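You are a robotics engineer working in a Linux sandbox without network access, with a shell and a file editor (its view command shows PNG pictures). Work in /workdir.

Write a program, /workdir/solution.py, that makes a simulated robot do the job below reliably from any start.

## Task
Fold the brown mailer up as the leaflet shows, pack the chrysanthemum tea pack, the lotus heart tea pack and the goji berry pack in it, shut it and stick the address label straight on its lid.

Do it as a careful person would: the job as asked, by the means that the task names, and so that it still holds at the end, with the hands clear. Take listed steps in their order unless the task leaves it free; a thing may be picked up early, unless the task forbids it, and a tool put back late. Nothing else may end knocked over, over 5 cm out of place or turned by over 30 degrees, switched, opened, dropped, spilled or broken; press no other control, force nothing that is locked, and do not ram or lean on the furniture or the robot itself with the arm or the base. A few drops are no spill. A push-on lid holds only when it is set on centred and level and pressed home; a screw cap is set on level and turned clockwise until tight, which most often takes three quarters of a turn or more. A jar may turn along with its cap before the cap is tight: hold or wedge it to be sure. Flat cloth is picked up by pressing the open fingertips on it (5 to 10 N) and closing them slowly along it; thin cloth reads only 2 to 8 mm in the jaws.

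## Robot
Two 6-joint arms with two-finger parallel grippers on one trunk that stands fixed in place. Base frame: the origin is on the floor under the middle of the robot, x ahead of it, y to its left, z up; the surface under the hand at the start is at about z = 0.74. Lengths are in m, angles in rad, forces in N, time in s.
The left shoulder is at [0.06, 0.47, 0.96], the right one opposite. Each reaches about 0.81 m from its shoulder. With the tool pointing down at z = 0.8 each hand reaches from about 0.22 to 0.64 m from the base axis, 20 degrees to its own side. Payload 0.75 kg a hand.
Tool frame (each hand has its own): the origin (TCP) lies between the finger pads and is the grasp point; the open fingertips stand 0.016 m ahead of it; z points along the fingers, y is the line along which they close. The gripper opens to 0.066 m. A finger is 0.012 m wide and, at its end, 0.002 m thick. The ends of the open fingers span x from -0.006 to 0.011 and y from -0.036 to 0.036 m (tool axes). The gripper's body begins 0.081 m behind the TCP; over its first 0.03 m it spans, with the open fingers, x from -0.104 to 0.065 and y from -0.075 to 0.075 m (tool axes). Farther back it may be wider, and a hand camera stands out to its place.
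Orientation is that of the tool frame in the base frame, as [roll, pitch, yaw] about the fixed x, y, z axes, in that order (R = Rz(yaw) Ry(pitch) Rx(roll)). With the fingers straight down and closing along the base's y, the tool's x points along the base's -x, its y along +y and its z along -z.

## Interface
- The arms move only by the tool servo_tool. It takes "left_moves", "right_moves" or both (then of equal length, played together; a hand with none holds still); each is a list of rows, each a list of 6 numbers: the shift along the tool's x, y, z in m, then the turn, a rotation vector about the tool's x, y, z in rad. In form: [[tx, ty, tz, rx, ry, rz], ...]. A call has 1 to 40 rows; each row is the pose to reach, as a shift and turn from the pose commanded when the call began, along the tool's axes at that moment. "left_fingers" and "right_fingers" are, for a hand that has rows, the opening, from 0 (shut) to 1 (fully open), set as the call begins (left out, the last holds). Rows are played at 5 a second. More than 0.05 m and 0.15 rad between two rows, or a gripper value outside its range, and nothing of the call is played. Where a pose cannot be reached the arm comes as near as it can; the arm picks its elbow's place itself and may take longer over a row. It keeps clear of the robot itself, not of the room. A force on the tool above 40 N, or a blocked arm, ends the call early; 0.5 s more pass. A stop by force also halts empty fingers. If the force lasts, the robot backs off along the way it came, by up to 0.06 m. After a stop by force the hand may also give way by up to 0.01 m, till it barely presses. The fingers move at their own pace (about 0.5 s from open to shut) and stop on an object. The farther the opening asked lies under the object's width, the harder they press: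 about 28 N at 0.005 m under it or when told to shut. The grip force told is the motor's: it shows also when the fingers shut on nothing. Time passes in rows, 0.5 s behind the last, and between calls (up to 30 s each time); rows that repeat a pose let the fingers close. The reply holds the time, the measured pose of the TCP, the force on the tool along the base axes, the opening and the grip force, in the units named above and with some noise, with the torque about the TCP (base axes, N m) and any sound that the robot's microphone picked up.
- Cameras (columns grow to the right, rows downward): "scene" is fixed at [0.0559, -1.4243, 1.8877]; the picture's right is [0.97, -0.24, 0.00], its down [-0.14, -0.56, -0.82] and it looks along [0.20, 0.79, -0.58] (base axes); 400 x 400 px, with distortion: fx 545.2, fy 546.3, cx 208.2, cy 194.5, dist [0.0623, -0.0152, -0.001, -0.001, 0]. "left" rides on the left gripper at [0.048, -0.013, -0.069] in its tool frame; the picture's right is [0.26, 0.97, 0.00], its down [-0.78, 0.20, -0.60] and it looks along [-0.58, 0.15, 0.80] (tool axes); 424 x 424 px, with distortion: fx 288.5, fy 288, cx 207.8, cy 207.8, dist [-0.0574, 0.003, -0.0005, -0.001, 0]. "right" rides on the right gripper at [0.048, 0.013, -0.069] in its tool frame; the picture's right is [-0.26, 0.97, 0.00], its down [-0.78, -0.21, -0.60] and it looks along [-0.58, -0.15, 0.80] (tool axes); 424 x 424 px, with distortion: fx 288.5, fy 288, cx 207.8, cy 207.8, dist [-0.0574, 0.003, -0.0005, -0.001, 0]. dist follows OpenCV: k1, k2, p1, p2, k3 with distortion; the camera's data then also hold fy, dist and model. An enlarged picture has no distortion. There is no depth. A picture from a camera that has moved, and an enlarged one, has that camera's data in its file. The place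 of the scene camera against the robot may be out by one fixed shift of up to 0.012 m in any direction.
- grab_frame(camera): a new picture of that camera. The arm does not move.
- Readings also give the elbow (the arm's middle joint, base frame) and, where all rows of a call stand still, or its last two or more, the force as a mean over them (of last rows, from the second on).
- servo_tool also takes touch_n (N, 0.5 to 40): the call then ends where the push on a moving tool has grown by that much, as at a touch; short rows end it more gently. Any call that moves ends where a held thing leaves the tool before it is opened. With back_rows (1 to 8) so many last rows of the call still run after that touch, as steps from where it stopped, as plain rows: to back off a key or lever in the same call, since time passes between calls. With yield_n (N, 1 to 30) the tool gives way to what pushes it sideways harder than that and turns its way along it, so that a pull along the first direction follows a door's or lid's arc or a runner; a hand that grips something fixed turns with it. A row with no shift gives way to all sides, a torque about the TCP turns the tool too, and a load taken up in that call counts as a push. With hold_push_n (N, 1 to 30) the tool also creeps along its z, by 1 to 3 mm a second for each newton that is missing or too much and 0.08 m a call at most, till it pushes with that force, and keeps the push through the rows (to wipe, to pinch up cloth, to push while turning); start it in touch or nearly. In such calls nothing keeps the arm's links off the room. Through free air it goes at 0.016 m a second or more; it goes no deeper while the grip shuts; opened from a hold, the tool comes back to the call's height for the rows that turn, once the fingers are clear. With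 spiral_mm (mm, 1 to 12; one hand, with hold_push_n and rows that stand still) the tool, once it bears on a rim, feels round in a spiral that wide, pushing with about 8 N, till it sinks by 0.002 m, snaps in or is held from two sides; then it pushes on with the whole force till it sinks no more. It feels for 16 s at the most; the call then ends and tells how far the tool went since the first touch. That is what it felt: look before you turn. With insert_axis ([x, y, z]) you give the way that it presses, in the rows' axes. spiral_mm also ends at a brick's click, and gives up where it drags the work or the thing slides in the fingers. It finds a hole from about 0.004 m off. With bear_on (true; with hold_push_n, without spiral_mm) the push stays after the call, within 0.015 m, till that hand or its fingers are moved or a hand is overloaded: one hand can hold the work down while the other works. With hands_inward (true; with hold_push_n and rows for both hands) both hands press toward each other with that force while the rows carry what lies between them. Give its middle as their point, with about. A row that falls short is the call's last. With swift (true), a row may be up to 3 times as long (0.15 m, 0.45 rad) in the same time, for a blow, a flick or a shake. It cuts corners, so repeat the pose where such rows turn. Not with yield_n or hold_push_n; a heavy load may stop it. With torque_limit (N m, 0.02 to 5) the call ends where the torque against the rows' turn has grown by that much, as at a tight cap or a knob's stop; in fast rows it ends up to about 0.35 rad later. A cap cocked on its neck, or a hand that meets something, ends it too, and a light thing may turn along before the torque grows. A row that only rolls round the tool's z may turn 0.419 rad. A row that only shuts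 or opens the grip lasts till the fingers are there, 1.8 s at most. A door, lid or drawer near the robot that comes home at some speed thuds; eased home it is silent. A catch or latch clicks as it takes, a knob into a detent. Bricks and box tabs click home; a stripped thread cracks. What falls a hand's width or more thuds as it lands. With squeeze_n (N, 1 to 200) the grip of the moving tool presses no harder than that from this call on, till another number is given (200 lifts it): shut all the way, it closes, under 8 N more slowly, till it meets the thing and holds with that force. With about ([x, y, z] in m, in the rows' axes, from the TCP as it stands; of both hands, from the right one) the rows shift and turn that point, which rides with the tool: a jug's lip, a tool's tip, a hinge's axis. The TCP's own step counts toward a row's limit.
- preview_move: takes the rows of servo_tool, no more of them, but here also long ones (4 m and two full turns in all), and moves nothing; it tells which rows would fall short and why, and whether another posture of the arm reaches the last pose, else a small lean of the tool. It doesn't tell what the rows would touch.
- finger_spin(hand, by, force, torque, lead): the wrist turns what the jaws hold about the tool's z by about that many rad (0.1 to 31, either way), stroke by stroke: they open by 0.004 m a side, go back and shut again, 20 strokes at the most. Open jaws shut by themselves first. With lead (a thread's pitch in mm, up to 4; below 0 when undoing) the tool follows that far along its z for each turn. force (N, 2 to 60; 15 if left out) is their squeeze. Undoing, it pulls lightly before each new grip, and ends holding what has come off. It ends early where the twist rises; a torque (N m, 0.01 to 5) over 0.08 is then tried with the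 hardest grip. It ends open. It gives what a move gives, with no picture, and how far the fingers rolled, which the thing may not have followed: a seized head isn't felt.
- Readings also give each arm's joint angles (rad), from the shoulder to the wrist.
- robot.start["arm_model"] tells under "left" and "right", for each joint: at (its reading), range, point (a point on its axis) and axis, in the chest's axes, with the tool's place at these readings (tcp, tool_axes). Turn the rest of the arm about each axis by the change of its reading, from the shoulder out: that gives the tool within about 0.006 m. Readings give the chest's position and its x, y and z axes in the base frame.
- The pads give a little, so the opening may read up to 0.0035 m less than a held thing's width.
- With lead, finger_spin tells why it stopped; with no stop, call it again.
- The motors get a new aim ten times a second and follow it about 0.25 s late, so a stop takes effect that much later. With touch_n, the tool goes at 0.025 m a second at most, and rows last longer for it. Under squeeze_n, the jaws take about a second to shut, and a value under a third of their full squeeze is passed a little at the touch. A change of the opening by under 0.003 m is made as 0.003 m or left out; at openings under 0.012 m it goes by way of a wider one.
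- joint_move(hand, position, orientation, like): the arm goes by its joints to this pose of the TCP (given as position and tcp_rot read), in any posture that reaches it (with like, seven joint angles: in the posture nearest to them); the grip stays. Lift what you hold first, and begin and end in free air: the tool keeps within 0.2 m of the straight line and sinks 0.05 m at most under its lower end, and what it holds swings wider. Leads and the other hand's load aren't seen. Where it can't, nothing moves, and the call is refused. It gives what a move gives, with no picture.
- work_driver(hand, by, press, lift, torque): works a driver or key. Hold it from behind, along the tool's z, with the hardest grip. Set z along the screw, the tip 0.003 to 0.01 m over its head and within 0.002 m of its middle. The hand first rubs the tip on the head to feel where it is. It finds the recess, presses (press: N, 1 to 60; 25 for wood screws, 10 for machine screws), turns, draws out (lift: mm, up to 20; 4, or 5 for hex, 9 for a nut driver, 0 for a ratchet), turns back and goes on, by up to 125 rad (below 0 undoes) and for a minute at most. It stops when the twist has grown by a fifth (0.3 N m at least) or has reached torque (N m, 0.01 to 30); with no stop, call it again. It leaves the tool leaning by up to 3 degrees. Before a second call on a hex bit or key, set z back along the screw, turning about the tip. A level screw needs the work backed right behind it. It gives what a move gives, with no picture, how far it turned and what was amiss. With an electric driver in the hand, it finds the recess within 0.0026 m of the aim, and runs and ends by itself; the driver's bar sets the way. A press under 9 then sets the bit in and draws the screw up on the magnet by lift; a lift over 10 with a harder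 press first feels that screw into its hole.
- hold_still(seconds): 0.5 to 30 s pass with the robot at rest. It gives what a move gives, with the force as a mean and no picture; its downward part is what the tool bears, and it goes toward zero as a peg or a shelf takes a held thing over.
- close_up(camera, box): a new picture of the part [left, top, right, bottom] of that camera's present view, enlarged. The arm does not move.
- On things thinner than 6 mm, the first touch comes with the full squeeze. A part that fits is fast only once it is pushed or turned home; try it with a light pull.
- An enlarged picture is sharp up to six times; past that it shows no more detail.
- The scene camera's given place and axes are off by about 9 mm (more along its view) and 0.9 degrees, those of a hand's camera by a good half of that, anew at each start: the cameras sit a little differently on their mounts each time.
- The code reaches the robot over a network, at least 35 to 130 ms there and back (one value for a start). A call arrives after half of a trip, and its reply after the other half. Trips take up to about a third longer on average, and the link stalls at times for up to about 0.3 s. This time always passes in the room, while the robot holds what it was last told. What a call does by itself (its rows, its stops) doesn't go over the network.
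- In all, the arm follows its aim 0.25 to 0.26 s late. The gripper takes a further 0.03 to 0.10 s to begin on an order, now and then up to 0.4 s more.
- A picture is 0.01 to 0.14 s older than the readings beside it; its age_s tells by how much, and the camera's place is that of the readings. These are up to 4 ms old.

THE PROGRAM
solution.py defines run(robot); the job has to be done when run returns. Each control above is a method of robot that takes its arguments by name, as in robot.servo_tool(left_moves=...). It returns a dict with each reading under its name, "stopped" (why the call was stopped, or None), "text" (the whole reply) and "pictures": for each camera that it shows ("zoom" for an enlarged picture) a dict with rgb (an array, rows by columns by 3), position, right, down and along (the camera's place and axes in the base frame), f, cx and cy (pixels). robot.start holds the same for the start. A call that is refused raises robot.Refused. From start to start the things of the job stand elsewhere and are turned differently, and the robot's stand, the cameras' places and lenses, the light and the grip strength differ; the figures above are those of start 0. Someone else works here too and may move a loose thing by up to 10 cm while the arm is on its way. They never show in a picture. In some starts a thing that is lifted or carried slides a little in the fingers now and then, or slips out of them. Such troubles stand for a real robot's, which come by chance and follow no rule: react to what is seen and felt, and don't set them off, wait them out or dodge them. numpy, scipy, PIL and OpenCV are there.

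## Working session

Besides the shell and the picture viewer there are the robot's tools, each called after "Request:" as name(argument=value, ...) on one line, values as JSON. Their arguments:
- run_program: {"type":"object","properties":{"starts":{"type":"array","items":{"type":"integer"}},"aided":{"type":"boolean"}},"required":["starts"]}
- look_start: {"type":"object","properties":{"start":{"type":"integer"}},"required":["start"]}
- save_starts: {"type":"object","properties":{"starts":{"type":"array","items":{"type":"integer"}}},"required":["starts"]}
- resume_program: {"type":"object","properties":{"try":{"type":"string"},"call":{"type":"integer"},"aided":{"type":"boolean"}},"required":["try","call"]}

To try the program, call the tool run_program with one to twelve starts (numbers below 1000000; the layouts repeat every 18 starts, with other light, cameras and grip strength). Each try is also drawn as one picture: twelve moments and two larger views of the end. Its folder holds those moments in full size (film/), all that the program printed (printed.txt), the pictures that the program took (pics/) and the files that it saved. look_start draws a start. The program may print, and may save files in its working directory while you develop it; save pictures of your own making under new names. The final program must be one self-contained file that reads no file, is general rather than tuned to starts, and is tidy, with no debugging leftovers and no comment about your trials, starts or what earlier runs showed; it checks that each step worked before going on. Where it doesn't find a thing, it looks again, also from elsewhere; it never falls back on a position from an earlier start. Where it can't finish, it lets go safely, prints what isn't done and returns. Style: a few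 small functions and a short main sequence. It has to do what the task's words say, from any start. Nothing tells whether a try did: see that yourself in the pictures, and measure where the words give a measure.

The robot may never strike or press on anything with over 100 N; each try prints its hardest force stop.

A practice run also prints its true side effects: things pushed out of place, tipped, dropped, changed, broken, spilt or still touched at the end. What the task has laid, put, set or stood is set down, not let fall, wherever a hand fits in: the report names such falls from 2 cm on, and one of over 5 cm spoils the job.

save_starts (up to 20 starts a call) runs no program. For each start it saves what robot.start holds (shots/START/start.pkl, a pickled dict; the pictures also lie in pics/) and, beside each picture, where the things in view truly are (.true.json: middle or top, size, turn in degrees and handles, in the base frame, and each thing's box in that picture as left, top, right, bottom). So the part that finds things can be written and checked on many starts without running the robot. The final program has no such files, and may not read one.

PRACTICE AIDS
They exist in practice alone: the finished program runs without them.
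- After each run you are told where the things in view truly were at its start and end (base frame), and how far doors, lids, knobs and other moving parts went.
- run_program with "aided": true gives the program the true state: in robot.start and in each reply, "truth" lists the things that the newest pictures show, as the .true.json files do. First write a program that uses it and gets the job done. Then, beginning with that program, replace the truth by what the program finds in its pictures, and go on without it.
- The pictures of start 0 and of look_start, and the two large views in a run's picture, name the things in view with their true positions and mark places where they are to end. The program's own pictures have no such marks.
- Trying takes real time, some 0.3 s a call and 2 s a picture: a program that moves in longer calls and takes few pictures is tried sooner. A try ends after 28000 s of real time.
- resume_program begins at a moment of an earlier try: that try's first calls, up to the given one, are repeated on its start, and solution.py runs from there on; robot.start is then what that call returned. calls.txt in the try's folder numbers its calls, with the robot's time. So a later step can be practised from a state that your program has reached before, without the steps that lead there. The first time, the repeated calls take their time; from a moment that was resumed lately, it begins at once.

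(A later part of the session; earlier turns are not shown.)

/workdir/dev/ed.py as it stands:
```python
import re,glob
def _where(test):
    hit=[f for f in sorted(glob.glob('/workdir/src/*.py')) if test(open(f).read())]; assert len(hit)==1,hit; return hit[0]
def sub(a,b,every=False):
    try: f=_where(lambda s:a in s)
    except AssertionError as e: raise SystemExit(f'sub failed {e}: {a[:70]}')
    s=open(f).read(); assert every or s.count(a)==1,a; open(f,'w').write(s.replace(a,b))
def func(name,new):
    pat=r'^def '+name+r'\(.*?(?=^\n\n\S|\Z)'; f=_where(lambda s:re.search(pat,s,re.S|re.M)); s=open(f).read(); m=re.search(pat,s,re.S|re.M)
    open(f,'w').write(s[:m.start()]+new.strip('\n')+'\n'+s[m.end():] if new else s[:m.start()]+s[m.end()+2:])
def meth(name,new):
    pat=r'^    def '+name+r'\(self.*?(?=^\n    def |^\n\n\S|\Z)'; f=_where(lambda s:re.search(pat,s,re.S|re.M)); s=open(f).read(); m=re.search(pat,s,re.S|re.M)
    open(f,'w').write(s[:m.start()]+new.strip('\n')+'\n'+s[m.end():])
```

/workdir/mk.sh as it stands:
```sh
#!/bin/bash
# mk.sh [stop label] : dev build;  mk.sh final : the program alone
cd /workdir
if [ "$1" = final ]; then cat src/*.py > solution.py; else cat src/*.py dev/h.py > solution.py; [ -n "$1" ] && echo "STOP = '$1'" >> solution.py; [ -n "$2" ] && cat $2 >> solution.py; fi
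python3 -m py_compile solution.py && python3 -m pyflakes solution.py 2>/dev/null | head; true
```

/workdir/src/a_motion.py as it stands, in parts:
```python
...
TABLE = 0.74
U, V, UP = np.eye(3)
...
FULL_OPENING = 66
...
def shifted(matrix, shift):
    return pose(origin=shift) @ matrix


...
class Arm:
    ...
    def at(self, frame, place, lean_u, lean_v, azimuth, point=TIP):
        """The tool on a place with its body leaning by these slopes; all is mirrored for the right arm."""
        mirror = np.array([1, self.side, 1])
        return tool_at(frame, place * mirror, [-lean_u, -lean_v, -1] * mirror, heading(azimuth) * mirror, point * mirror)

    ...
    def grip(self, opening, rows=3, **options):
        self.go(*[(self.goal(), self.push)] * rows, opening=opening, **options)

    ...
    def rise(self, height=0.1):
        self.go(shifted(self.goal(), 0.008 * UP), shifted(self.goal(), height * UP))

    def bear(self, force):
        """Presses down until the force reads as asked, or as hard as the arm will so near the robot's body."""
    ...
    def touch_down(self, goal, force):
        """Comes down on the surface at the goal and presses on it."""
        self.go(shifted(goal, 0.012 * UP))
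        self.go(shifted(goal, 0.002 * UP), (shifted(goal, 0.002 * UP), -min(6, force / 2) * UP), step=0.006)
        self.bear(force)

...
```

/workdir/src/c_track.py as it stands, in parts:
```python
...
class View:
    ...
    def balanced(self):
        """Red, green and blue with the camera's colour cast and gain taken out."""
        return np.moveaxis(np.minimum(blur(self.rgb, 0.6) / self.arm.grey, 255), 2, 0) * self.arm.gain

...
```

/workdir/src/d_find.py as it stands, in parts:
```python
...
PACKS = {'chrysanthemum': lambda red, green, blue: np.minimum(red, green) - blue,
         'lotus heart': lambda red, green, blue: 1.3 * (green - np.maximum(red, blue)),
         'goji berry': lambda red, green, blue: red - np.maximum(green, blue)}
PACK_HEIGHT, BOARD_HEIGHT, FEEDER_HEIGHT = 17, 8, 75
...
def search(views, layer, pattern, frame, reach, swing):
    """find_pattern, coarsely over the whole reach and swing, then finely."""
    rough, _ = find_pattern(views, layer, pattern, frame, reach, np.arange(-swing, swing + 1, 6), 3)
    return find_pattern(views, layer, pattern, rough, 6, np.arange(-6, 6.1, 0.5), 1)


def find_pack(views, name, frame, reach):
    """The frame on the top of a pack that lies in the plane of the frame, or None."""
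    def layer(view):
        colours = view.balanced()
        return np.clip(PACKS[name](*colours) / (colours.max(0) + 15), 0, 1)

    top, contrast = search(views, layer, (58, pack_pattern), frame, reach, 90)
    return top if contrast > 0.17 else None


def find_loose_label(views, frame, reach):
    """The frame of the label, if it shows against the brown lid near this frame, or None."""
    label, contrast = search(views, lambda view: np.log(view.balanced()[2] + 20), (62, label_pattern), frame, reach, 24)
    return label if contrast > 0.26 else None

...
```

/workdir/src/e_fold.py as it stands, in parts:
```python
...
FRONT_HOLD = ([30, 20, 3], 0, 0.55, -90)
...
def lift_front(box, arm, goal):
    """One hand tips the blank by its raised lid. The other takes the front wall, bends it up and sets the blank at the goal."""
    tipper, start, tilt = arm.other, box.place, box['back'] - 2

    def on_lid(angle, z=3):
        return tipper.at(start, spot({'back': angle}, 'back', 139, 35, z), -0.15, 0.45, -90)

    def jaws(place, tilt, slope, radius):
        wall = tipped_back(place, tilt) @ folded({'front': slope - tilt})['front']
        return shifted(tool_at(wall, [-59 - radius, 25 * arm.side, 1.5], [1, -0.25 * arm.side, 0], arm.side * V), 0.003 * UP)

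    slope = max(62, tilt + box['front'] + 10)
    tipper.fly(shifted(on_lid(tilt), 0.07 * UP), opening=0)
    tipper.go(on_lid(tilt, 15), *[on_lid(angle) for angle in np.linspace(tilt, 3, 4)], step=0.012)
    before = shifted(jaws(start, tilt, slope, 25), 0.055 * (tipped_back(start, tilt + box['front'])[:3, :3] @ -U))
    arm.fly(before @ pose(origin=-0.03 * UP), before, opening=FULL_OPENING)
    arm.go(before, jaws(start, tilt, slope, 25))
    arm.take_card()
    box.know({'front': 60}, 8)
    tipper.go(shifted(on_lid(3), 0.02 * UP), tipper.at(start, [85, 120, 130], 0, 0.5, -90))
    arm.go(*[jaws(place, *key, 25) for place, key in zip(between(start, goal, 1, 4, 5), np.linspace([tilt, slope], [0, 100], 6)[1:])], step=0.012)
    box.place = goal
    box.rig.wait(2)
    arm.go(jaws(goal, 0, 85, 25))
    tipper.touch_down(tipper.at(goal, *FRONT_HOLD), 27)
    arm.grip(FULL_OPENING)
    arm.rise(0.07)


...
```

```bash
cd /workdir; cat > /tmp/e.py <<'E'
from ed import *
func('find_pack','''
def find_pack(views, name, frame, reach):
    """The frame on the top of a pack that lies in the plane of the frame, or beside the board on the table, or None."""
    def layer(view):
        colours = view.balanced()
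        return np.clip(PACKS[name](*colours) / (colours.max(0) + 15), 0, 1)

    top, contrast = search(views, layer, (58, pack_pattern), frame, reach, 90)
    if 1000 * (top[2, 3] - TABLE) > PACK_HEIGHT + BOARD_HEIGHT / 2:
        lower, lower_contrast = search(views, layer, (58, pack_pattern), shifted(top, -BOARD_HEIGHT / 1000 * UP), 15, 6)
        if lower_contrast > 1.15 * contrast:
            top, contrast = lower, lower_contrast
    return top if contrast > 0.17 else None
''')
sub('''    tipper.touch_down(tipper.at(goal, *FRONT_HOLD), 27)
    arm.grip(FULL_OPENING)
    arm.rise(0.07)
''','''    tipper.touch_down(tipper.at(goal, *FRONT_HOLD), 16)
    arm.grip(FULL_OPENING)
    arm.rise(0.07)
    tipper.bear(27)
''')
E
PYTHONPATH=$PYTHONPATH:dev python3 /tmp/e.py && ./mk.sh; grep -h 'the front wall' -A3 runs/074*/log.txt | grep 'front=' | cut -c1-90 | head -30
```

```text
  #121 q0.33 mv[1 -0 0] err[-2 0 0] front=53/53 back=40/40 F27
  #139 q0.32 mv[2 0 -0] err[0 -1 -0] front=87/86 F28
  #121 q0.35 mv[2 1 -0] err[-1 1 0] front=52/52 back=40/40 F28
  #139 q0.35 mv[1 0 -0] err[0 0 -1] front=86/86 F26
  #162 q0.28 mv[-1 2 1] err[-1 1 -0] front=53/53 back=40/41 F25
  #180 q0.31 mv[1 0 -0] err[-0 2 -0] front=84/84 F25
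  #136 q0.37 mv[-1 3 0] err[-1 -0 0] front=53/53 back=40/41 F26
  #154 q0.37 mv[1 0 -0] err[-0 0 0] front=85/85 F27
  #119 q0.34 mv[2 2 -0] err[-0 -0 0] front=53/53 back=40/40 F30
  #137 q0.33 mv[0 0 0] err[-0 -0 0] front=85/85 F25
  #118 q0.35 mv[-0 3 0] err[-2 1 0] front=54/54 back=40/40 F25
  #136 q0.35 mv[2 -1 -0] err[-0 0 -0] front=83/83 F25
  #130 q0.37 mv[0 4 1] err[1 -0 1] front=52/52 back=39/40 F27
  #155 q0.34 mv[1 1 -0] err[2 -1 1] front=85/85 F26
  #122 q0.34 mv[2 1 -0] err[-2 0 -0] front=53/52 back=39/40 F25
  #140 q0.34 mv[1 -0 -0] err[-0 0 -0] front=86/85 F26
  #126 q0.33 mv[1 1 0] err[-1 1 -0] front=52/52 back=40/40 F27
  #151 q0.30 mv[2 -0 -0] err[1 1 -0] front=85/84 F26
  #118 q0.34 mv[1 1 0] err[-1 0 -0] front=53/53 back=40/40 F25
  #136 q0.34 mv[2 -1 -0] err[1 -1 -0] front=85/85 F25
  #122 q0.32 mv[2 4 0] err[-0 -0 -1] front=53/53 back=40/40 F27
  #140 q0.31 mv[1 -0 -0] err[1 -1 -1] front=85/85 F29
  #120 q0.32 mv[2 -1 0] err[1 -0 -0] front=52/53 back=40/40 F27
  #138 q0.34 mv[1 -0 -0] err[2 -1 -0] front=85/85 F24
```

Request:
run_program(starts=[110,111,119,122,123,125,108,114,117,118,109,124], aided=true)

```text
start 110: the program ran to its end; ended at 1072 s after 647 calls; force stops 0; side effects: none; picture: runs/075_start110/film.png
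truly, at the start (base frame, m): brown mailer middle [0.311, -0.026, 0.741], turned -106.0 degrees; chrysanthemum tea pack middle [0.526, 0.383, 0.756], turned 103.0 degrees; brown mailer inside top [0.315, -0.027, 0.743], turned -106.0 degrees; lotus heart tea pack middle [0.44, 0.367, 0.756], turned 96.0 degrees; goji berry pack middle [0.353, 0.352, 0.756], turned 102.0 degrees; address label middle [0.331, -0.409, 0.815], turned -109.0 degrees; tea board middle [0.44, 0.367, 0.744], turned 100.0 degrees; brown mailer front wall middle [0.223, -0.001, 0.741], turned to 0.0 degrees (shut 90.0, open 0.0); brown mailer right outer wall middle [0.276, -0.152, 0.741], turned to 0.0 degrees (shut 90.0, open 0.0); brown mailer right front ear middle [0.192, -0.118, 0.741], turned to -0.0 degrees (shut 90.0, open 0.0); brown mailer back wall middle [0.4, -0.05, 0.741], turned to -0.0 degrees (shut 90.0, open 0.0); brown mailer right wall top middle [0.267, -0.186, 0.741], turned to -0.0 degrees (shut 90.0, open 0.0); brown mailer left inner wall middle [0.365, 0.169, 0.742], turned to -0.0 degrees (shut 90.0, open 0.0); brown mailer right back ear middle [0.366, -0.167, 0.741], turned to 0.0 degrees (shut 90.0, open 0.0); brown mailer right inner wall middle [0.257, -0.22, 0.741], turned to -0.0 degrees (shut 90.0, open 0.0); brown mailer left wall top middle [0.356, 0.135, 0.742], turned to -0.0 degrees (shut 90.0, open 0.0)
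truly, at the end (base frame, m): address label middle [0.322, -0.029, 0.806], turned -86.0 degrees; brown mailer left wall top middle [0.311, 0.085, 0.806], turned to 91.2 degrees (shut 90.0, open 0.0); brown mailer right wall top middle [0.326, -0.105, 0.806], turned to 90.5 degrees (shut 90.0, open 0.0); brown mailer left outer wall middle [0.311, 0.088, 0.774], turned to 89.6 degrees (shut 90.0, open 0.0); brown mailer left lid wing middle [0.313, 0.077, 0.78], turned to 89.7 degrees (shut 90.0, open 0.0); brown mailer left inner wall middle [0.311, 0.081, 0.774], turned to 88.1 degrees (shut 90.0, open 0.0); brown mailer right lid wing middle [0.327, -0.096, 0.78], turned to 90.7 degrees (shut 90.0, open 0.0); brown mailer right outer wall middle [0.326, -0.108, 0.774], turned to 89.6 degrees (shut 90.0, open 0.0); brown mailer right inner wall middle [0.326, -0.101, 0.774], turned to 88.8 degrees (shut 90.0, open 0.0); brown mailer front wall middle [0.259, -0.015, 0.774], turned to 89.4 degrees (shut 90.0, open 0.0); brown mailer lid middle [0.319, -0.01, 0.804], turned to 91.5 degrees (shut 90.0, open 0.0); brown mailer back wall middle [0.377, -0.005, 0.774], turned to 90.8 degrees (shut 90.0, open 0.0); label feeder middle [0.37, -0.419, 0.777], turned -110.0 degrees; tea board middle [0.44, 0.367, 0.744], turned 100.0 degrees
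truly, parts that move: brown mailer front wall turns from 90 (shut) to 0 (open) degrees: 0 at the start, 0 to 146.5 on the way, 89.4 at the end; brown mailer right outer wall turns from 90 (shut) to 0 (open) degrees: 0 at the start, 0 to 90.4 on the way, 89.6 at the end; brown mailer right front ear turns from 90 (shut) to 0 (open) degrees: -0 at the start, -27.7 to 154.9 on the way, 89.5 at the end; brown mailer back wall turns from 90 (shut) to 0 (open) degrees: -0 at the start, -0 to 153.6 on the way, 90.8 at the end; brown mailer right wall top turns from 90 (shut) to 0 (open) degrees: -0 at the start, -0.1 to 99.2 on the way, 90.5 at the end; brown mailer left inner wall turns from 90 (shut) to 0 (open) degrees: -0 at the start, -0 to 109 on the way, 88.1 at the end; brown mailer right back ear turns from 90 (shut) to 0 (open) degrees: 0 at the start, -45.9 to 164.1 on the way, 89.5 at the end; brown mailer right inner wall turns from 90 (shut) to 0 (open) degrees: -0 at the start, -0 to 109.4 on the way, 88.8 at the end

start 111: the program ran to its end; ended at 1053 s after 638 calls; force stops 0; side effects: none; picture: runs/075_start111/film.png
truly, at the start (base frame, m): brown mailer middle [0.328, -0.001, 0.741], turned -94.0 degrees; chrysanthemum tea pack middle [0.521, 0.203, 0.756], turned -4.0 degrees; brown mailer inside top [0.332, -0.001, 0.743], turned -94.0 degrees; lotus heart tea pack middle [0.532, 0.291, 0.756], turned -11.0 degrees; goji berry pack middle [0.543, 0.378, 0.756], turned -5.0 degrees; address label middle [0.382, -0.39, 0.815], turned -79.0 degrees; brown mailer right front ear middle [0.231, -0.116, 0.741], turned to -0.0 degrees (shut 90.0, open 0.0); brown mailer right outer wall middle [0.32, -0.132, 0.741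], turned to 0.0 degrees (shut 90.0, open 0.0); brown mailer front wall middle [0.237, 0.005, 0.741], turned to 0.0 degrees (shut 90.0, open 0.0); brown mailer right wall top middle [0.318, -0.167, 0.741], turned to -0.0 degrees (shut 90.0, open 0.0); brown mailer left inner wall middle [0.34, 0.201, 0.742], turned to -0.0 degrees (shut 90.0, open 0.0); brown mailer right inner wall middle [0.316, -0.203, 0.741], turned to -0.0 degrees (shut 90.0, open 0.0); brown mailer left wall top middle [0.338, 0.166, 0.742], turned to -0.0 degrees (shut 90.0, open 0.0); brown mailer right back ear middle [0.411, -0.127, 0.741], turned to 0.0 degrees (shut 90.0, open 0.0); brown mailer left outer wall middle [0.336, 0.13, 0.741], turned to 0.0 degrees (shut 90.0, open 0.0); brown mailer back wall middle [0.419, -0.007, 0.741], turned to -0.0 degrees (shut 90.0, open 0.0)
truly, at the end (base frame, m): address label middle [0.317, -0.035, 0.806], turned -87.0 degrees; brown mailer left wall top middle [0.314, 0.084, 0.806], turned to 91.1 degrees (shut 90.0, open 0.0); brown mailer right wall top middle [0.318, -0.107, 0.806], turned to 91.7 degrees (shut 90.0, open 0.0); brown mailer left lid wing middle [0.316, 0.076, 0.78], turned to 89.1 degrees (shut 90.0, open 0.0); brown mailer left outer wall middle [0.314, 0.087, 0.774], turned to 89.6 degrees (shut 90.0, open 0.0); brown mailer left inner wall middle [0.315, 0.08, 0.774], turned to 88.3 degrees (shut 90.0, open 0.0); brown mailer right outer wall middle [0.318, -0.11, 0.774], turned to 89.6 degrees (shut 90.0, open 0.0); brown mailer right lid wing middle [0.319, -0.098, 0.78], turned to 90.1 degrees (shut 90.0, open 0.0); brown mailer right inner wall middle [0.318, -0.103, 0.774], turned to 87.6 degrees (shut 90.0, open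 0.0); brown mailer lid middle [0.317, -0.012, 0.804], turned to 91.5 degrees (shut 90.0, open 0.0); brown mailer front wall middle [0.257, -0.013, 0.774], turned to 89.4 degrees (shut 90.0, open 0.0); brown mailer back wall middle [0.375, -0.01, 0.774], turned to 90.8 degrees (shut 90.0, open 0.0); label feeder middle [0.422, -0.383, 0.777], turned -79.0 degrees; tea board middle [0.532, 0.291, 0.744], turned -7.0 degrees
truly, parts that move: brown mailer right front ear turns from 90 (shut) to 0 (open) degrees: -0 at the start, -27.9 to 154.3 on the way, 89.5 at the end; brown mailer right outer wall turns from 90 (shut) to 0 (open) degrees: 0 at the start, 0 to 90.4 on the way, 89.6 at the end; brown mailer front wall turns from 90 (shut) to 0 (open) degrees: 0 at the start, 0 to 146.6 on the way, 89.4 at the end; brown mailer right wall top turns from 90 (shut) to 0 (open) degrees: -0 at the start, -0.1 to 99.5 on the way, 91.7 at the end; brown mailer left inner wall turns from 90 (shut) to 0 (open) degrees: -0 at the start, -0 to 109.3 on the way, 88.3 at the end; brown mailer right inner wall turns from 90 (shut) to 0 (open) degrees: -0 at the start, -0 to 109.1 on the way, 87.6 at the end; brown mailer left wall top turns from 90 (shut) to 0 (open) degrees: -0 at the start, -0.3 to 99.5 on the way, 91.1 at the end; brown mailer right back ear turns from 90 (shut) to 0 (open) degrees: 0 at the start, -48.2 to 162.4 on the way, 89.5 at the end

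start 119: the program ran to its end; ended at 1150 s after 674 calls; force stops 0; side effects: none; picture: runs/075_start119/film.png
truly, at the start (base frame, m): brown mailer middle [0.354, -0.093, 0.741], turned -63.0 degrees; chrysanthemum tea pack middle [0.339, 0.283, 0.756], turned -58.0 degrees; brown mailer inside top [0.357, -0.091, 0.743], turned -63.0 degrees; lotus heart tea pack middle [0.416, 0.325, 0.756], turned -65.0 degrees; goji berry pack middle [0.493, 0.367, 0.756], turned -59.0 degrees; address label middle [0.374, -0.466, 0.815], turned -107.0 degrees; brown mailer front wall middle [0.272, -0.134, 0.741], turned to 0.0 degrees (shut 90.0, open 0.0); tea board middle [0.416, 0.325, 0.744], turned -61.0 degrees; brown mailer left lid wing middle [0.467, 0.088, 0.741], turned to 0.0 degrees (shut 90.0, open 0.0); brown mailer right front ear middle [0.327, -0.242, 0.741], turned to -0.0 degrees (shut 90.0, open 0.0); brown mailer right outer wall middle [0.412, -0.21, 0.741], turned to 0.0 degrees (shut 90.0, open 0.0); brown mailer left back ear middle [0.38, 0.056, 0.741], turned to 0.0 degrees (shut 90.0, open 0.0); brown mailer back wall middle [0.436, -0.052, 0.741], turned to -0.0 degrees (shut 90.0, open 0.0); brown mailer right wall top middle [0.428, -0.242, 0.741], turned to -0.0 degrees (shut 90.0, open 0.0); brown mailer left front ear middle [0.219, -0.025, 0.741], turned to -0.0 degrees (shut 90.0, open 0.0); brown mailer right back ear middle [0.489, -0.161, 0.741], turned to 0.0 degrees (shut 90.0, open 0.0)
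truly, at the end (base frame, m): address label middle [0.325, -0.021, 0.806], turned -86.0 degrees; brown mailer left wall top middle [0.319, 0.094, 0.806], turned to 91.6 degrees (shut 90.0, open 0.0); brown mailer right wall top middle [0.33, -0.096, 0.806], turned to 91.7 degrees (shut 90.0, open 0.0); brown mailer left outer wall middle [0.319, 0.098, 0.774], turned to 89.6 degrees (shut 90.0, open 0.0); brown mailer left lid wing middle [0.32, 0.086, 0.78], turned to 90.4 degrees (shut 90.0, open 0.0); brown mailer right outer wall middle [0.33, -0.099, 0.774], turned to 89.6 degrees (shut 90.0, open 0.0); brown mailer right lid wing middle [0.33, -0.087, 0.78], turned to 92.0 degrees (shut 90.0, open 0.0); brown mailer left inner wall middle [0.319, 0.09, 0.774], turned to 87.7 degrees (shut 90.0, open 0.0); brown mailer right inner wall middle [0.33, -0.092, 0.774], turned to 87.7 degrees (shut 90.0, open 0.0); brown mailer lid middle [0.325, -0.001, 0.804], turned to 91.5 degrees (shut 90.0, open 0.0); brown mailer front wall middle [0.265, -0.004, 0.774], turned to 89.4 degrees (shut 90.0, open 0.0); brown mailer back wall middle [0.383, 0.003, 0.774], turned to 90.8 degrees (shut 90.0, open 0.0); tea board middle [0.416, 0.325, 0.744], turned -61.0 degrees; label feeder middle [0.415, -0.473, 0.777], turned -107.0 degrees
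truly, parts that move: brown mailer front wall turns from 90 (shut) to 0 (open) degrees: 0 at the start, 0 to 145 on the way, 89.4 at the end; brown mailer left lid wing turns from 90 (shut) to 0 (open) degrees: 0 at the start, -0.1 to 159.1 on the way, 90.4 at the end; brown mailer right front ear turns from 90 (shut) to 0 (open) degrees: -0 at the start, -23.7 to 152.8 on the way, 89.5 at the end; brown mailer right outer wall turns from 90 (shut) to 0 (open) degrees: 0 at the start, 0 to 90.4 on the way, 89.6 at the end; brown mailer left back ear turns from 90 (shut) to 0 (open) degrees: 0 at the start, -41.9 to 151.5 on the way, 89.5 at the end; brown mailer back wall turns from 90 (shut) to 0 (open) degrees: -0 at the start, -0 to 152.5 on the way, 90.8 at the end; brown mailer right wall top turns from 90 (shut) to 0 (open) degrees: -0 at the start, -0.1 to 99.3 on the way, 91.7 at the end; brown mailer left front ear turns from 90 (shut) to 0 (open) degrees: -0 at the start, -23.7 to 156.5 on the way, 89.5 at the end

start 122: the program ran to its end; ended at 1118 s after 693 calls; force stops 0; side effects: none; picture: runs/075_start122/film.png
truly, at the start (base frame, m): brown mailer middle [0.298, -0.014, 0.741], turned -102.0 degrees; chrysanthemum tea pack middle [0.44, 0.478, 0.756], turned -162.0 degrees; brown mailer inside top [0.302, -0.015, 0.743], turned -102.0 degrees; lotus heart tea pack middle [0.463, 0.393, 0.756], turned -169.0 degrees; goji berry pack middle [0.486, 0.308, 0.756], turned -163.0 degrees; address label middle [0.322, -0.411, 0.815], turned -72.0 degrees; brown mailer back wall middle [0.388, -0.033, 0.741], turned to -0.0 degrees (shut 90.0, open 0.0); tea board middle [0.463, 0.393, 0.744], turned -165.0 degrees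; brown mailer left inner wall middle [0.341, 0.184, 0.742], turned to -0.0 degrees (shut 90.0, open 0.0); brown mailer right back ear middle [0.36, -0.151, 0.741], turned to 0.0 degrees (shut 90.0, open 0.0); brown mailer lid middle [0.475, -0.053, 0.741], turned to -0.0 degrees (shut 90.0, open 0.0); brown mailer left back ear middle [0.412, 0.085, 0.741], turned to 0.0 degrees (shut 90.0, open 0.0); brown mailer right outer wall middle [0.27, -0.142, 0.741], turned to 0.0 degrees (shut 90.0, open 0.0); brown mailer left wall top middle [0.334, 0.149, 0.742], turned to -0.0 degrees (shut 90.0, open 0.0); brown mailer left outer wall middle [0.326, 0.114, 0.741], turned to 0.0 degrees (shut 90.0, open 0.0); brown mailer front wall middle [0.209, 0.006, 0.741], turned to 0.0 degrees (shut 90.0, open 0.0)
truly, at the end (base frame, m): address label middle [0.317, -0.025, 0.806], turned -96.0 degrees; brown mailer right wall top middle [0.312, -0.101, 0.806], turned to 94.5 degrees (shut 90.0, open 0.0); brown mailer left wall top middle [0.333, 0.089, 0.806], turned to 91.4 degrees (shut 90.0, open 0.0); brown mailer right outer wall middle [0.311, -0.104, 0.774], turned to 89.6 degrees (shut 90.0, open 0.0); brown mailer right lid wing middle [0.313, -0.092, 0.78], turned to 92.5 degrees (shut 90.0, open 0.0); brown mailer right inner wall middle [0.312, -0.097, 0.774], turned to 84.8 degrees (shut 90.0, open 0.0); brown mailer left lid wing middle [0.333, 0.08, 0.78], turned to 90.4 degrees (shut 90.0, open 0.0); brown mailer left outer wall middle [0.333, 0.092, 0.774], turned to 89.6 degrees (shut 90.0, open 0.0); brown mailer left inner wall middle [0.333, 0.085, 0.774], turned to 88.0 degrees (shut 90.0, open 0.0); brown mailer lid middle [0.323, -0.006, 0.804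], turned to 91.3 degrees (shut 90.0, open 0.0); brown mailer front wall middle [0.263, 0.001, 0.774], turned to 89.4 degrees (shut 90.0, open 0.0); brown mailer tuck flap middle [0.266, 0.0, 0.773], turned to 88.3 degrees (shut 90.0, open 0.0); brown mailer back wall middle [0.38, -0.013, 0.774], turned to 91.0 degrees (shut 90.0, open 0.0); label feeder middle [0.36, -0.392, 0.777], turned -72.0 degrees; tea board middle [0.463, 0.393, 0.744], turned -165.0 degrees
truly, parts that move: brown mailer back wall turns from 90 (shut) to 0 (open) degrees: -0 at the start, -0 to 153.3 on the way, 91 at the end; brown mailer left inner wall turns from 90 (shut) to 0 (open) degrees: -0 at the start, -0 to 109.1 on the way, 88 at the end; brown mailer right back ear turns from 90 (shut) to 0 (open) degrees: 0 at the start, -44.3 to 162.4 on the way, 89.5 at the end; brown mailer lid turns from 90 (shut) to 0 (open) degrees: -0 at the start, -2 to 91.5 on the way, 91.3 at the end; brown mailer left back ear turns from 90 (shut) to 0 (open) degrees: 0 at the start, -44.3 to 152.9 on the way, 89.5 at the end; brown mailer right outer wall turns from 90 (shut) to 0 (open) degrees: 0 at the start, 0 to 90.4 on the way, 89.6 at the end; brown mailer left wall top turns from 90 (shut) to 0 (open) degrees: -0 at the start, -0.3 to 99.5 on the way, 91.4 at the end; brown mailer left outer wall turns from 90 (shut) to 0 (open) degrees: 0 at the start, -0.1 to 90.4 on the way, 89.6 at the end

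start 123: the program ran to its end; ended at 1235 s after 701 calls; force stops 0; side effects: none; picture: runs/075_start123/film.png
truly, at the start (base frame, m): brown mailer middle [0.275, 0.037, 0.741], turned -66.0 degrees; chrysanthemum tea pack middle [0.334, 0.383, 0.756], turned -85.0 degrees; brown mailer inside top [0.278, 0.039, 0.743], turned -66.0 degrees; lotus heart tea pack middle [0.422, 0.386, 0.756], turned -92.0 degrees; goji berry pack middle [0.51, 0.389, 0.756], turned -86.0 degrees; address label middle [0.347, -0.357, 0.815], turned -56.0 degrees; brown mailer right back ear middle [0.407, -0.037, 0.741], turned to 0.0 degrees (shut 90.0, open 0.0); brown mailer right outer wall middle [0.328, -0.082, 0.741], turned to 0.0 degrees (shut 90.0, open 0.0); brown mailer right wall top middle [0.343, -0.115, 0.741], turned to -0.0 degrees (shut 90.0, open 0.0); brown mailer back wall middle [0.358, 0.075, 0.741], turned to -0.0 degrees (shut 90.0, open 0.0); brown mailer right inner wall middle [0.357, -0.147, 0.741], turned to -0.0 degrees (shut 90.0, open 0.0); brown mailer right front ear middle [0.242, -0.11, 0.741], turned to -0.0 degrees (shut 90.0, open 0.0); brown mailer right lid wing middle [0.486, 0.01, 0.741], turned to 0.0 degrees (shut 90.0, open 0.0); brown mailer left lid wing middle [0.395, 0.213, 0.741], turned to 0.0 degrees (shut 90.0, open 0.0); tea board middle [0.422, 0.386, 0.744], turned -88.0 degrees; brown mailer front wall middle [0.191, 0.0, 0.741], turned to 0.0 degrees (shut 90.0, open 0.0)
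truly, at the end (base frame, m): address label middle [0.323, -0.023, 0.806], turned -86.0 degrees; brown mailer left wall top middle [0.313, 0.095, 0.806], turned to 91.3 degrees (shut 90.0, open 0.0); brown mailer right wall top middle [0.329, -0.095, 0.806], turned to 93.8 degrees (shut 90.0, open 0.0); brown mailer left outer wall middle [0.312, 0.098, 0.774], turned to 89.6 degrees (shut 90.0, open 0.0); brown mailer left lid wing middle [0.314, 0.086, 0.78], turned to 92.2 degrees (shut 90.0, open 0.0); brown mailer left inner wall middle [0.313, 0.091, 0.774], turned to 88.1 degrees (shut 90.0, open 0.0); brown mailer right lid wing middle [0.329, -0.086, 0.78], turned to 92.4 degrees (shut 90.0, open 0.0); brown mailer right outer wall middle [0.329, -0.098, 0.774], turned to 89.6 degrees (shut 90.0, open 0.0); brown mailer right inner wall middle [0.328, -0.091, 0.774], turned to 85.5 degrees (shut 90.0, open 0.0); brown mailer lid middle [0.321, 0.0, 0.804], turned to 91.5 degrees (shut 90.0, open 0.0); brown mailer front wall middle [0.261, -0.005, 0.774], turned to 89.4 degrees (shut 90.0, open 0.0); label feeder middle [0.381, -0.335, 0.777], turned -56.0 degrees; brown mailer back wall middle [0.379, 0.005, 0.774], turned to 90.8 degrees (shut 90.0, open 0.0); tea board middle [0.422, 0.386, 0.744], turned -88.0 degrees
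truly, parts that move: brown mailer right back ear turns from 90 (shut) to 0 (open) degrees: 0 at the start, -59 to 162.6 on the way, 89.5 at the end; brown mailer right outer wall turns from 90 (shut) to 0 (open) degrees: 0 at the start, 0 to 90.4 on the way, 89.6 at the end; brown mailer right wall top turns from 90 (shut) to 0 (open) degrees: -0 at the start, -0.1 to 99.3 on the way, 93.8 at the end; brown mailer back wall turns from 90 (shut) to 0 (open) degrees: -0 at the start, -0 to 157.7 on the way, 90.8 at the end; brown mailer right inner wall turns from 90 (shut) to 0 (open) degrees: -0 at the start, -0 to 109.4 on the way, 85.5 at the end; brown mailer right front ear turns from 90 (shut) to 0 (open) degrees: -0 at the start, -27.9 to 153.2 on the way, 89.5 at the end; brown mailer right lid wing turns from 90 (shut) to 0 (open) degrees: 0 at the start, -2.4 to 159.1 on the way, 92.4 at the end; brown mailer left lid wing turns from 90 (shut) to 0 (open) degrees: 0 at the start, -0.1 to 159.1 on the way, 92.2 at the end

start 125: the program ran to its end; ended at 1049 s after 634 calls; force stops 0; side effects: none; picture: runs/075_start125/film.png
truly, at the start (base frame, m): brown mailer middle [0.364, 0.033, 0.741], turned -97.0 degrees; chrysanthemum tea pack middle [0.454, 0.529, 0.756], turned -151.0 degrees; brown mailer inside top [0.368, 0.033, 0.743], turned -97.0 degrees; lotus heart tea pack middle [0.492, 0.45, 0.756], turned -158.0 degrees; goji berry pack middle [0.53, 0.37, 0.756], turned -152.0 degrees; address label middle [0.414, -0.373, 0.815], turned -94.0 degrees; brown mailer right outer wall middle [0.349, -0.097, 0.741], turned to 0.0 degrees (shut 90.0, open 0.0); brown mailer right wall top middle [0.344, -0.132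, 0.741], turned to -0.0 degrees (shut 90.0, open 0.0); tea board middle [0.492, 0.45, 0.744], turned -154.0 degrees; brown mailer right front ear middle [0.26, -0.076, 0.741], turned to -0.0 degrees (shut 90.0, open 0.0); brown mailer right back ear middle [0.439, -0.098, 0.741], turned to 0.0 degrees (shut 90.0, open 0.0); brown mailer right inner wall middle [0.34, -0.167, 0.741], turned to -0.0 degrees (shut 90.0, open 0.0); brown mailer front wall middle [0.273, 0.044, 0.741], turned to 0.0 degrees (shut 90.0, open 0.0); brown mailer back wall middle [0.455, 0.023, 0.741], turned to -0.0 degrees (shut 90.0, open 0.0); brown mailer left inner wall middle [0.388, 0.234, 0.742], turned to -0.0 degrees (shut 90.0, open 0.0); brown mailer right lid wing middle [0.532, -0.098, 0.741], turned to 0.0 degrees (shut 90.0, open 0.0)
truly, at the end (base frame, m): address label middle [0.313, -0.007, 0.806], turned -81.0 degrees; brown mailer left wall top middle [0.294, 0.109, 0.807], turned to 90.2 degrees (shut 90.0, open 0.0); brown mailer right wall top middle [0.324, -0.079, 0.806], turned to 91.4 degrees (shut 90.0, open 0.0); brown mailer left outer wall middle [0.293, 0.112, 0.774], turned to 89.6 degrees (shut 90.0, open 0.0); brown mailer left lid wing middle [0.296, 0.1, 0.78], turned to 91.5 degrees (shut 90.0, open 0.0); brown mailer right lid wing middle [0.324, -0.071, 0.78], turned to 90.9 degrees (shut 90.0, open 0.0); brown mailer right outer wall middle [0.325, -0.083, 0.774], turned to 89.6 degrees (shut 90.0, open 0.0); brown mailer right inner wall middle [0.323, -0.076, 0.774], turned to 88.0 degrees (shut 90.0, open 0.0); brown mailer lid middle [0.31, 0.015, 0.804], turned to 91.5 degrees (shut 90.0, open 0.0); brown mailer front wall middle [0.25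, 0.005, 0.774], turned to 89.4 degrees (shut 90.0, open 0.0); brown mailer back wall middle [0.367, 0.024, 0.774], turned to 90.8 degrees (shut 90.0, open 0.0); label feeder middle [0.456, -0.371, 0.777], turned -93.0 degrees; tea board middle [0.492, 0.45, 0.744], turned -154.0 degrees
truly, parts that move: brown mailer right outer wall turns from 90 (shut) to 0 (open) degrees: 0 at the start, 0 to 90.4 on the way, 89.6 at the end; brown mailer right wall top turns from 90 (shut) to 0 (open) degrees: -0 at the start, -0.1 to 99.3 on the way, 91.4 at the end; brown mailer right front ear turns from 90 (shut) to 0 (open) degrees: -0 at the start, -25.1 to 154.5 on the way, 89.5 at the end; brown mailer right back ear turns from 90 (shut) to 0 (open) degrees: 0 at the start, -52.9 to 161.9 on the way, 89.5 at the end; brown mailer right inner wall turns from 90 (shut) to 0 (open) degrees: -0 at the start, -0 to 107.2 on the way, 88 at the end; brown mailer front wall turns from 90 (shut) to 0 (open) degrees: 0 at the start, 0 to 145.6 on the way, 89.4 at the end; brown mailer back wall turns from 90 (shut) to 0 (open) degrees: -0 at the start, -0 to 156 on the way, 90.8 at the end; brown mailer left inner wall turns from 90 (shut) to 0 (open) degrees: -0 at the start, -0 to 109.3 on the way, 89.2 at the end

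start 108: the program ran to its end; ended at 1142 s after 647 calls; force stops 0; side effects: none; picture: runs/075_start108/film.png
truly, at the start (base frame, m): brown mailer middle [0.306, -0.049, 0.741], turned -76.0 degrees; chrysanthemum tea pack middle [0.338, 0.32, 0.756], turned -82.0 degrees; brown mailer inside top [0.309, -0.048, 0.743], turned -76.0 degrees; lotus heart tea pack middle [0.426, 0.327, 0.756], turned -89.0 degrees; goji berry pack middle [0.514, 0.334, 0.756], turned -83.0 degrees; address label middle [0.323, -0.41, 0.815], turned -99.0 degrees; brown mailer back wall middle [0.394, -0.026, 0.741], turned to -0.0 degrees (shut 90.0, open 0.0); brown mailer right back ear middle [0.423, -0.144, 0.741], turned to 0.0 degrees (shut 90.0, open 0.0); brown mailer right outer wall middle [0.338, -0.176, 0.741], turned to 0.0 degrees (shut 90.0, open 0.0); brown mailer front wall middle [0.217, -0.072, 0.741], turned to 0.0 degrees (shut 90.0, open 0.0); brown mailer lid middle [0.481, -0.004, 0.741], turned to -0.0 degrees (shut 90.0, open 0.0); brown mailer left back ear middle [0.363, 0.091, 0.741], turned to 0.0 degrees (shut 90.0, open 0.0); brown mailer right wall top middle [0.347, -0.21, 0.741], turned to -0.0 degrees (shut 90.0, open 0.0); brown mailer left outer wall middle [0.273, 0.078, 0.741], turned to 0.0 degrees (shut 90.0, open 0.0); brown mailer right lid wing middle [0.509, -0.111, 0.741], turned to 0.0 degrees (shut 90.0, open 0.0); brown mailer right front ear middle [0.248, -0.189, 0.741], turned to -0.0 degrees (shut 90.0, open 0.0)
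truly, at the end (base frame, m): brown mailer middle [0.261, -0.005, 0.741], turned -82.0 degrees; chrysanthemum tea pack middle [0.276, -0.053, 0.751], turned -167.0 degrees; lotus heart tea pack middle [0.259, 0.056, 0.751], turned -178.0 degrees; address label middle [0.323, -0.41, 0.815], turned -99.0 degrees; brown mailer left wall top middle [0.248, 0.09, 0.806], turned to 91.4 degrees (shut 90.0, open 0.0); brown mailer right wall top middle [0.274, -0.099, 0.806], turned to 91.1 degrees (shut 90.0, open 0.0); brown mailer left lid wing middle [0.245, 0.081, 0.792], turned to 91.4 degrees (shut 90.0, open 0.0); brown mailer right lid wing middle [0.27, -0.091, 0.792], turned to 90.7 degrees (shut 90.0, open 0.0); brown mailer left outer wall middle [0.247, 0.093, 0.774], turned to 89.6 degrees (shut 90.0, open 0.0); brown mailer right outer wall middle [0.275, -0.102, 0.774], turned to 89.6 degrees (shut 90.0, open 0.0); brown mailer lid middle [0.262, -0.004, 0.816], turned to 79.5 degrees (shut 90.0, open 0.0); brown mailer tuck flap middle [0.206, -0.012, 0.796], turned to 98.5 degrees (shut 90.0, open 0.0); brown mailer front wall middle [0.202, -0.013, 0.774], turned to 89.7 degrees (shut 90.0, open 0.0); brown mailer back wall middle [0.319, 0.004, 0.774], turned to 91.0 degrees (shut 90.0, open 0.0); label feeder middle [0.363, -0.416, 0.777], turned -99.0 degrees; tea board middle [0.426, 0.327, 0.744], turned -85.0 degrees
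truly, parts that move: brown mailer back wall turns from 90 (shut) to 0 (open) degrees: -0 at the start, -0 to 154.9 on the way, 91 at the end; brown mailer right back ear turns from 90 (shut) to 0 (open) degrees: 0 at the start, -49.9 to 166.5 on the way, 89.5 at the end; brown mailer right outer wall turns from 90 (shut) to 0 (open) degrees: 0 at the start, 0 to 90.4 on the way, 89.6 at the end; brown mailer front wall turns from 90 (shut) to 0 (open) degrees: 0 at the start, 0 to 148.4 on the way, 89.7 at the end; brown mailer lid turns from 90 (shut) to 0 (open) degrees: -0 at the start, -3 to 80.1 on the way, 79.5 at the end; brown mailer left back ear turns from 90 (shut) to 0 (open) degrees: 0 at the start, -49.9 to 159.6 on the way, 89.5 at the end; brown mailer right wall top turns from 90 (shut) to 0 (open) degrees: -0 at the start, -0.1 to 99.3 on the way, 91.1 at the end; brown mailer left outer wall turns from 90 (shut) to 0 (open) degrees: 0 at the start, -0.2 to 90.4 on the way, 89.6 at the end

start 114: the program ran to its end; ended at 859 s after 501 calls; force stops 0; side effects: none; picture: runs/075_start114/film.png
truly, at the start (base frame, m): brown mailer middle [0.312, 0.101, 0.741], turned -96.0 degrees; chrysanthemum tea pack middle [0.397, 0.464, 0.756], turned -88.0 degrees; brown mailer inside top [0.316, 0.1, 0.743], turned -96.0 degrees; lotus heart tea pack middle [0.485, 0.462, 0.756], turned -95.0 degrees; goji berry pack middle [0.573, 0.46, 0.756], turned -89.0 degrees; address label middle [0.339, -0.233, 0.815], turned -108.0 degrees; brown mailer right outer wall middle [0.299, -0.03, 0.741], turned to 0.0 degrees (shut 90.0, open 0.0); brown mailer right front ear middle [0.21, -0.011, 0.741], turned to -0.0 degrees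 (shut 90.0, open 0.0); brown mailer right wall top middle [0.295, -0.065, 0.741], turned to -0.0 degrees (shut 90.0, open 0.0); brown mailer front wall middle [0.221, 0.11, 0.741], turned to 0.0 degrees (shut 90.0, open 0.0); brown mailer right back ear middle [0.389, -0.029, 0.741], turned to 0.0 degrees (shut 90.0, open 0.0); brown mailer right inner wall middle [0.292, -0.101, 0.741], turned to -0.0 degrees (shut 90.0, open 0.0); brown mailer back wall middle [0.403, 0.091, 0.741], turned to -0.0 degrees (shut 90.0, open 0.0); brown mailer right lid wing middle [0.482, -0.028, 0.741], turned to 0.0 degrees (shut 90.0, open 0.0); brown mailer left outer wall middle [0.325, 0.231, 0.741], turned to 0.0 degrees (shut 90.0, open 0.0); brown mailer left front ear middle [0.234, 0.23, 0.741], turned to -0.0 degrees (shut 90.0, open 0.0)
truly, at the end (base frame, m): brown mailer middle [0.313, 0.079, 0.741], turned -91.0 degrees; chrysanthemum tea pack middle [0.397, 0.464, 0.756], turned -88.0 degrees; brown mailer inside top [0.317, 0.079, 0.743], turned -91.0 degrees; lotus heart tea pack middle [0.485, 0.462, 0.756], turned -95.0 degrees; goji berry pack middle [0.573, 0.46, 0.756], turned -89.0 degrees; address label middle [0.339, -0.233, 0.815], turned -108.0 degrees; brown mailer lid middle [0.374, 0.078, 0.864], turned to -0.8 degrees (shut 90.0, open 0.0); brown mailer left lid wing middle [0.351, 0.165, 0.865], turned to 91.6 degrees (shut 90.0, open 0.0); brown mailer tuck flap middle [0.377, 0.078, 0.95], turned to -0.7 degrees (shut 90.0, open 0.0); brown mailer left wall top middle [0.314, 0.174, 0.806], turned to 91.1 degrees (shut 90.0, open 0.0); brown mailer front wall middle [0.254, 0.08, 0.774], turned to 90.2 degrees (shut 90.0, open 0.0); brown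 mailer right lid wing middle [0.349, -0.011, 0.865], turned to 85.3 degrees (shut 90.0, open 0.0); brown mailer left inner wall middle [0.314, 0.17, 0.774], turned to 88.2 degrees (shut 90.0, open 0.0); brown mailer left outer wall middle [0.315, 0.177, 0.774], turned to 89.6 degrees (shut 90.0, open 0.0); brown mailer right wall top middle [0.312, -0.016, 0.806], turned to 91.6 degrees (shut 90.0, open 0.0); brown mailer back wall middle [0.373, 0.078, 0.774], turned to 89.4 degrees (shut 90.0, open 0.0)
truly, parts that move: brown mailer right outer wall turns from 90 (shut) to 0 (open) degrees: 0 at the start, 0 to 90.4 on the way, 89.6 at the end; brown mailer right front ear turns from 90 (shut) to 0 (open) degrees: -0 at the start, -19.5 to 156.7 on the way, 89.5 at the end; brown mailer right wall top turns from 90 (shut) to 0 (open) degrees: -0 at the start, -0.1 to 99.4 on the way, 91.6 at the end; brown mailer front wall turns from 90 (shut) to 0 (open) degrees: 0 at the start, 0 to 143.5 on the way, 90.2 at the end; brown mailer right back ear turns from 90 (shut) to 0 (open) degrees: 0 at the start, -40.4 to 162.8 on the way, 89.5 at the end; brown mailer right inner wall turns from 90 (shut) to 0 (open) degrees: -0 at the start, -0 to 108.3 on the way, 87.8 at the end; brown mailer back wall turns from 90 (shut) to 0 (open) degrees: -0 at the start, -0 to 151.6 on the way, 89.4 at the end; brown mailer right lid wing turns from 90 (shut) to 0 (open) degrees: 0 at the start, -3 to 166.7 on the way, 85.3 at the end

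start 117: the program ran to its end; ended at 1160 s after 690 calls; force stops 1, the hardest at 40 N; side effects: none; picture: runs/075_start117/film.png
truly, at the start (base frame, m): brown mailer middle [0.331, 0.136, 0.741], turned -119.0 degrees; chrysanthemum tea pack middle [0.344, 0.609, 0.756], turned 171.0 degrees; brown mailer inside top [0.334, 0.134, 0.743], turned -119.0 degrees; lotus heart tea pack middle [0.325, 0.523, 0.756], turned 164.0 degrees; goji berry pack middle [0.307, 0.437, 0.756], turned 170.0 degrees; address label middle [0.327, -0.232, 0.815], turned -67.0 degrees; brown mailer right outer wall middle [0.268, 0.021, 0.741], turned to 0.0 degrees (shut 90.0, open 0.0); brown mailer right wall top middle [0.251, -0.011, 0.741], turned to -0.0 degrees (shut 90.0, open 0.0); brown mailer right back ear middle [0.352, -0.014, 0.741], turned to 0.0 degrees (shut 90.0, open 0.0); brown mailer right inner wall middle [0.234, -0.042, 0.741], turned to -0.0 degrees (shut 90.0, open 0.0); brown mailer right front ear middle [0.193, 0.072, 0.741], turned to -0.0 degrees (shut 90.0, open 0.0); brown mailer right lid wing middle [0.437, -0.049, 0.741], turned to 0.0 degrees (shut 90.0, open 0.0); brown mailer back wall middle [0.411, 0.092, 0.741], turned to -0.0 degrees (shut 90.0, open 0.0); label feeder middle [0.364, -0.216, 0.777], turned -67.0 degrees; brown mailer front wall middle [0.25, 0.179, 0.741], turned to 0.0 degrees (shut 90.0, open 0.0); brown mailer lid middle [0.49, 0.049, 0.741], turned to -0.0 degrees (shut 90.0, open 0.0)
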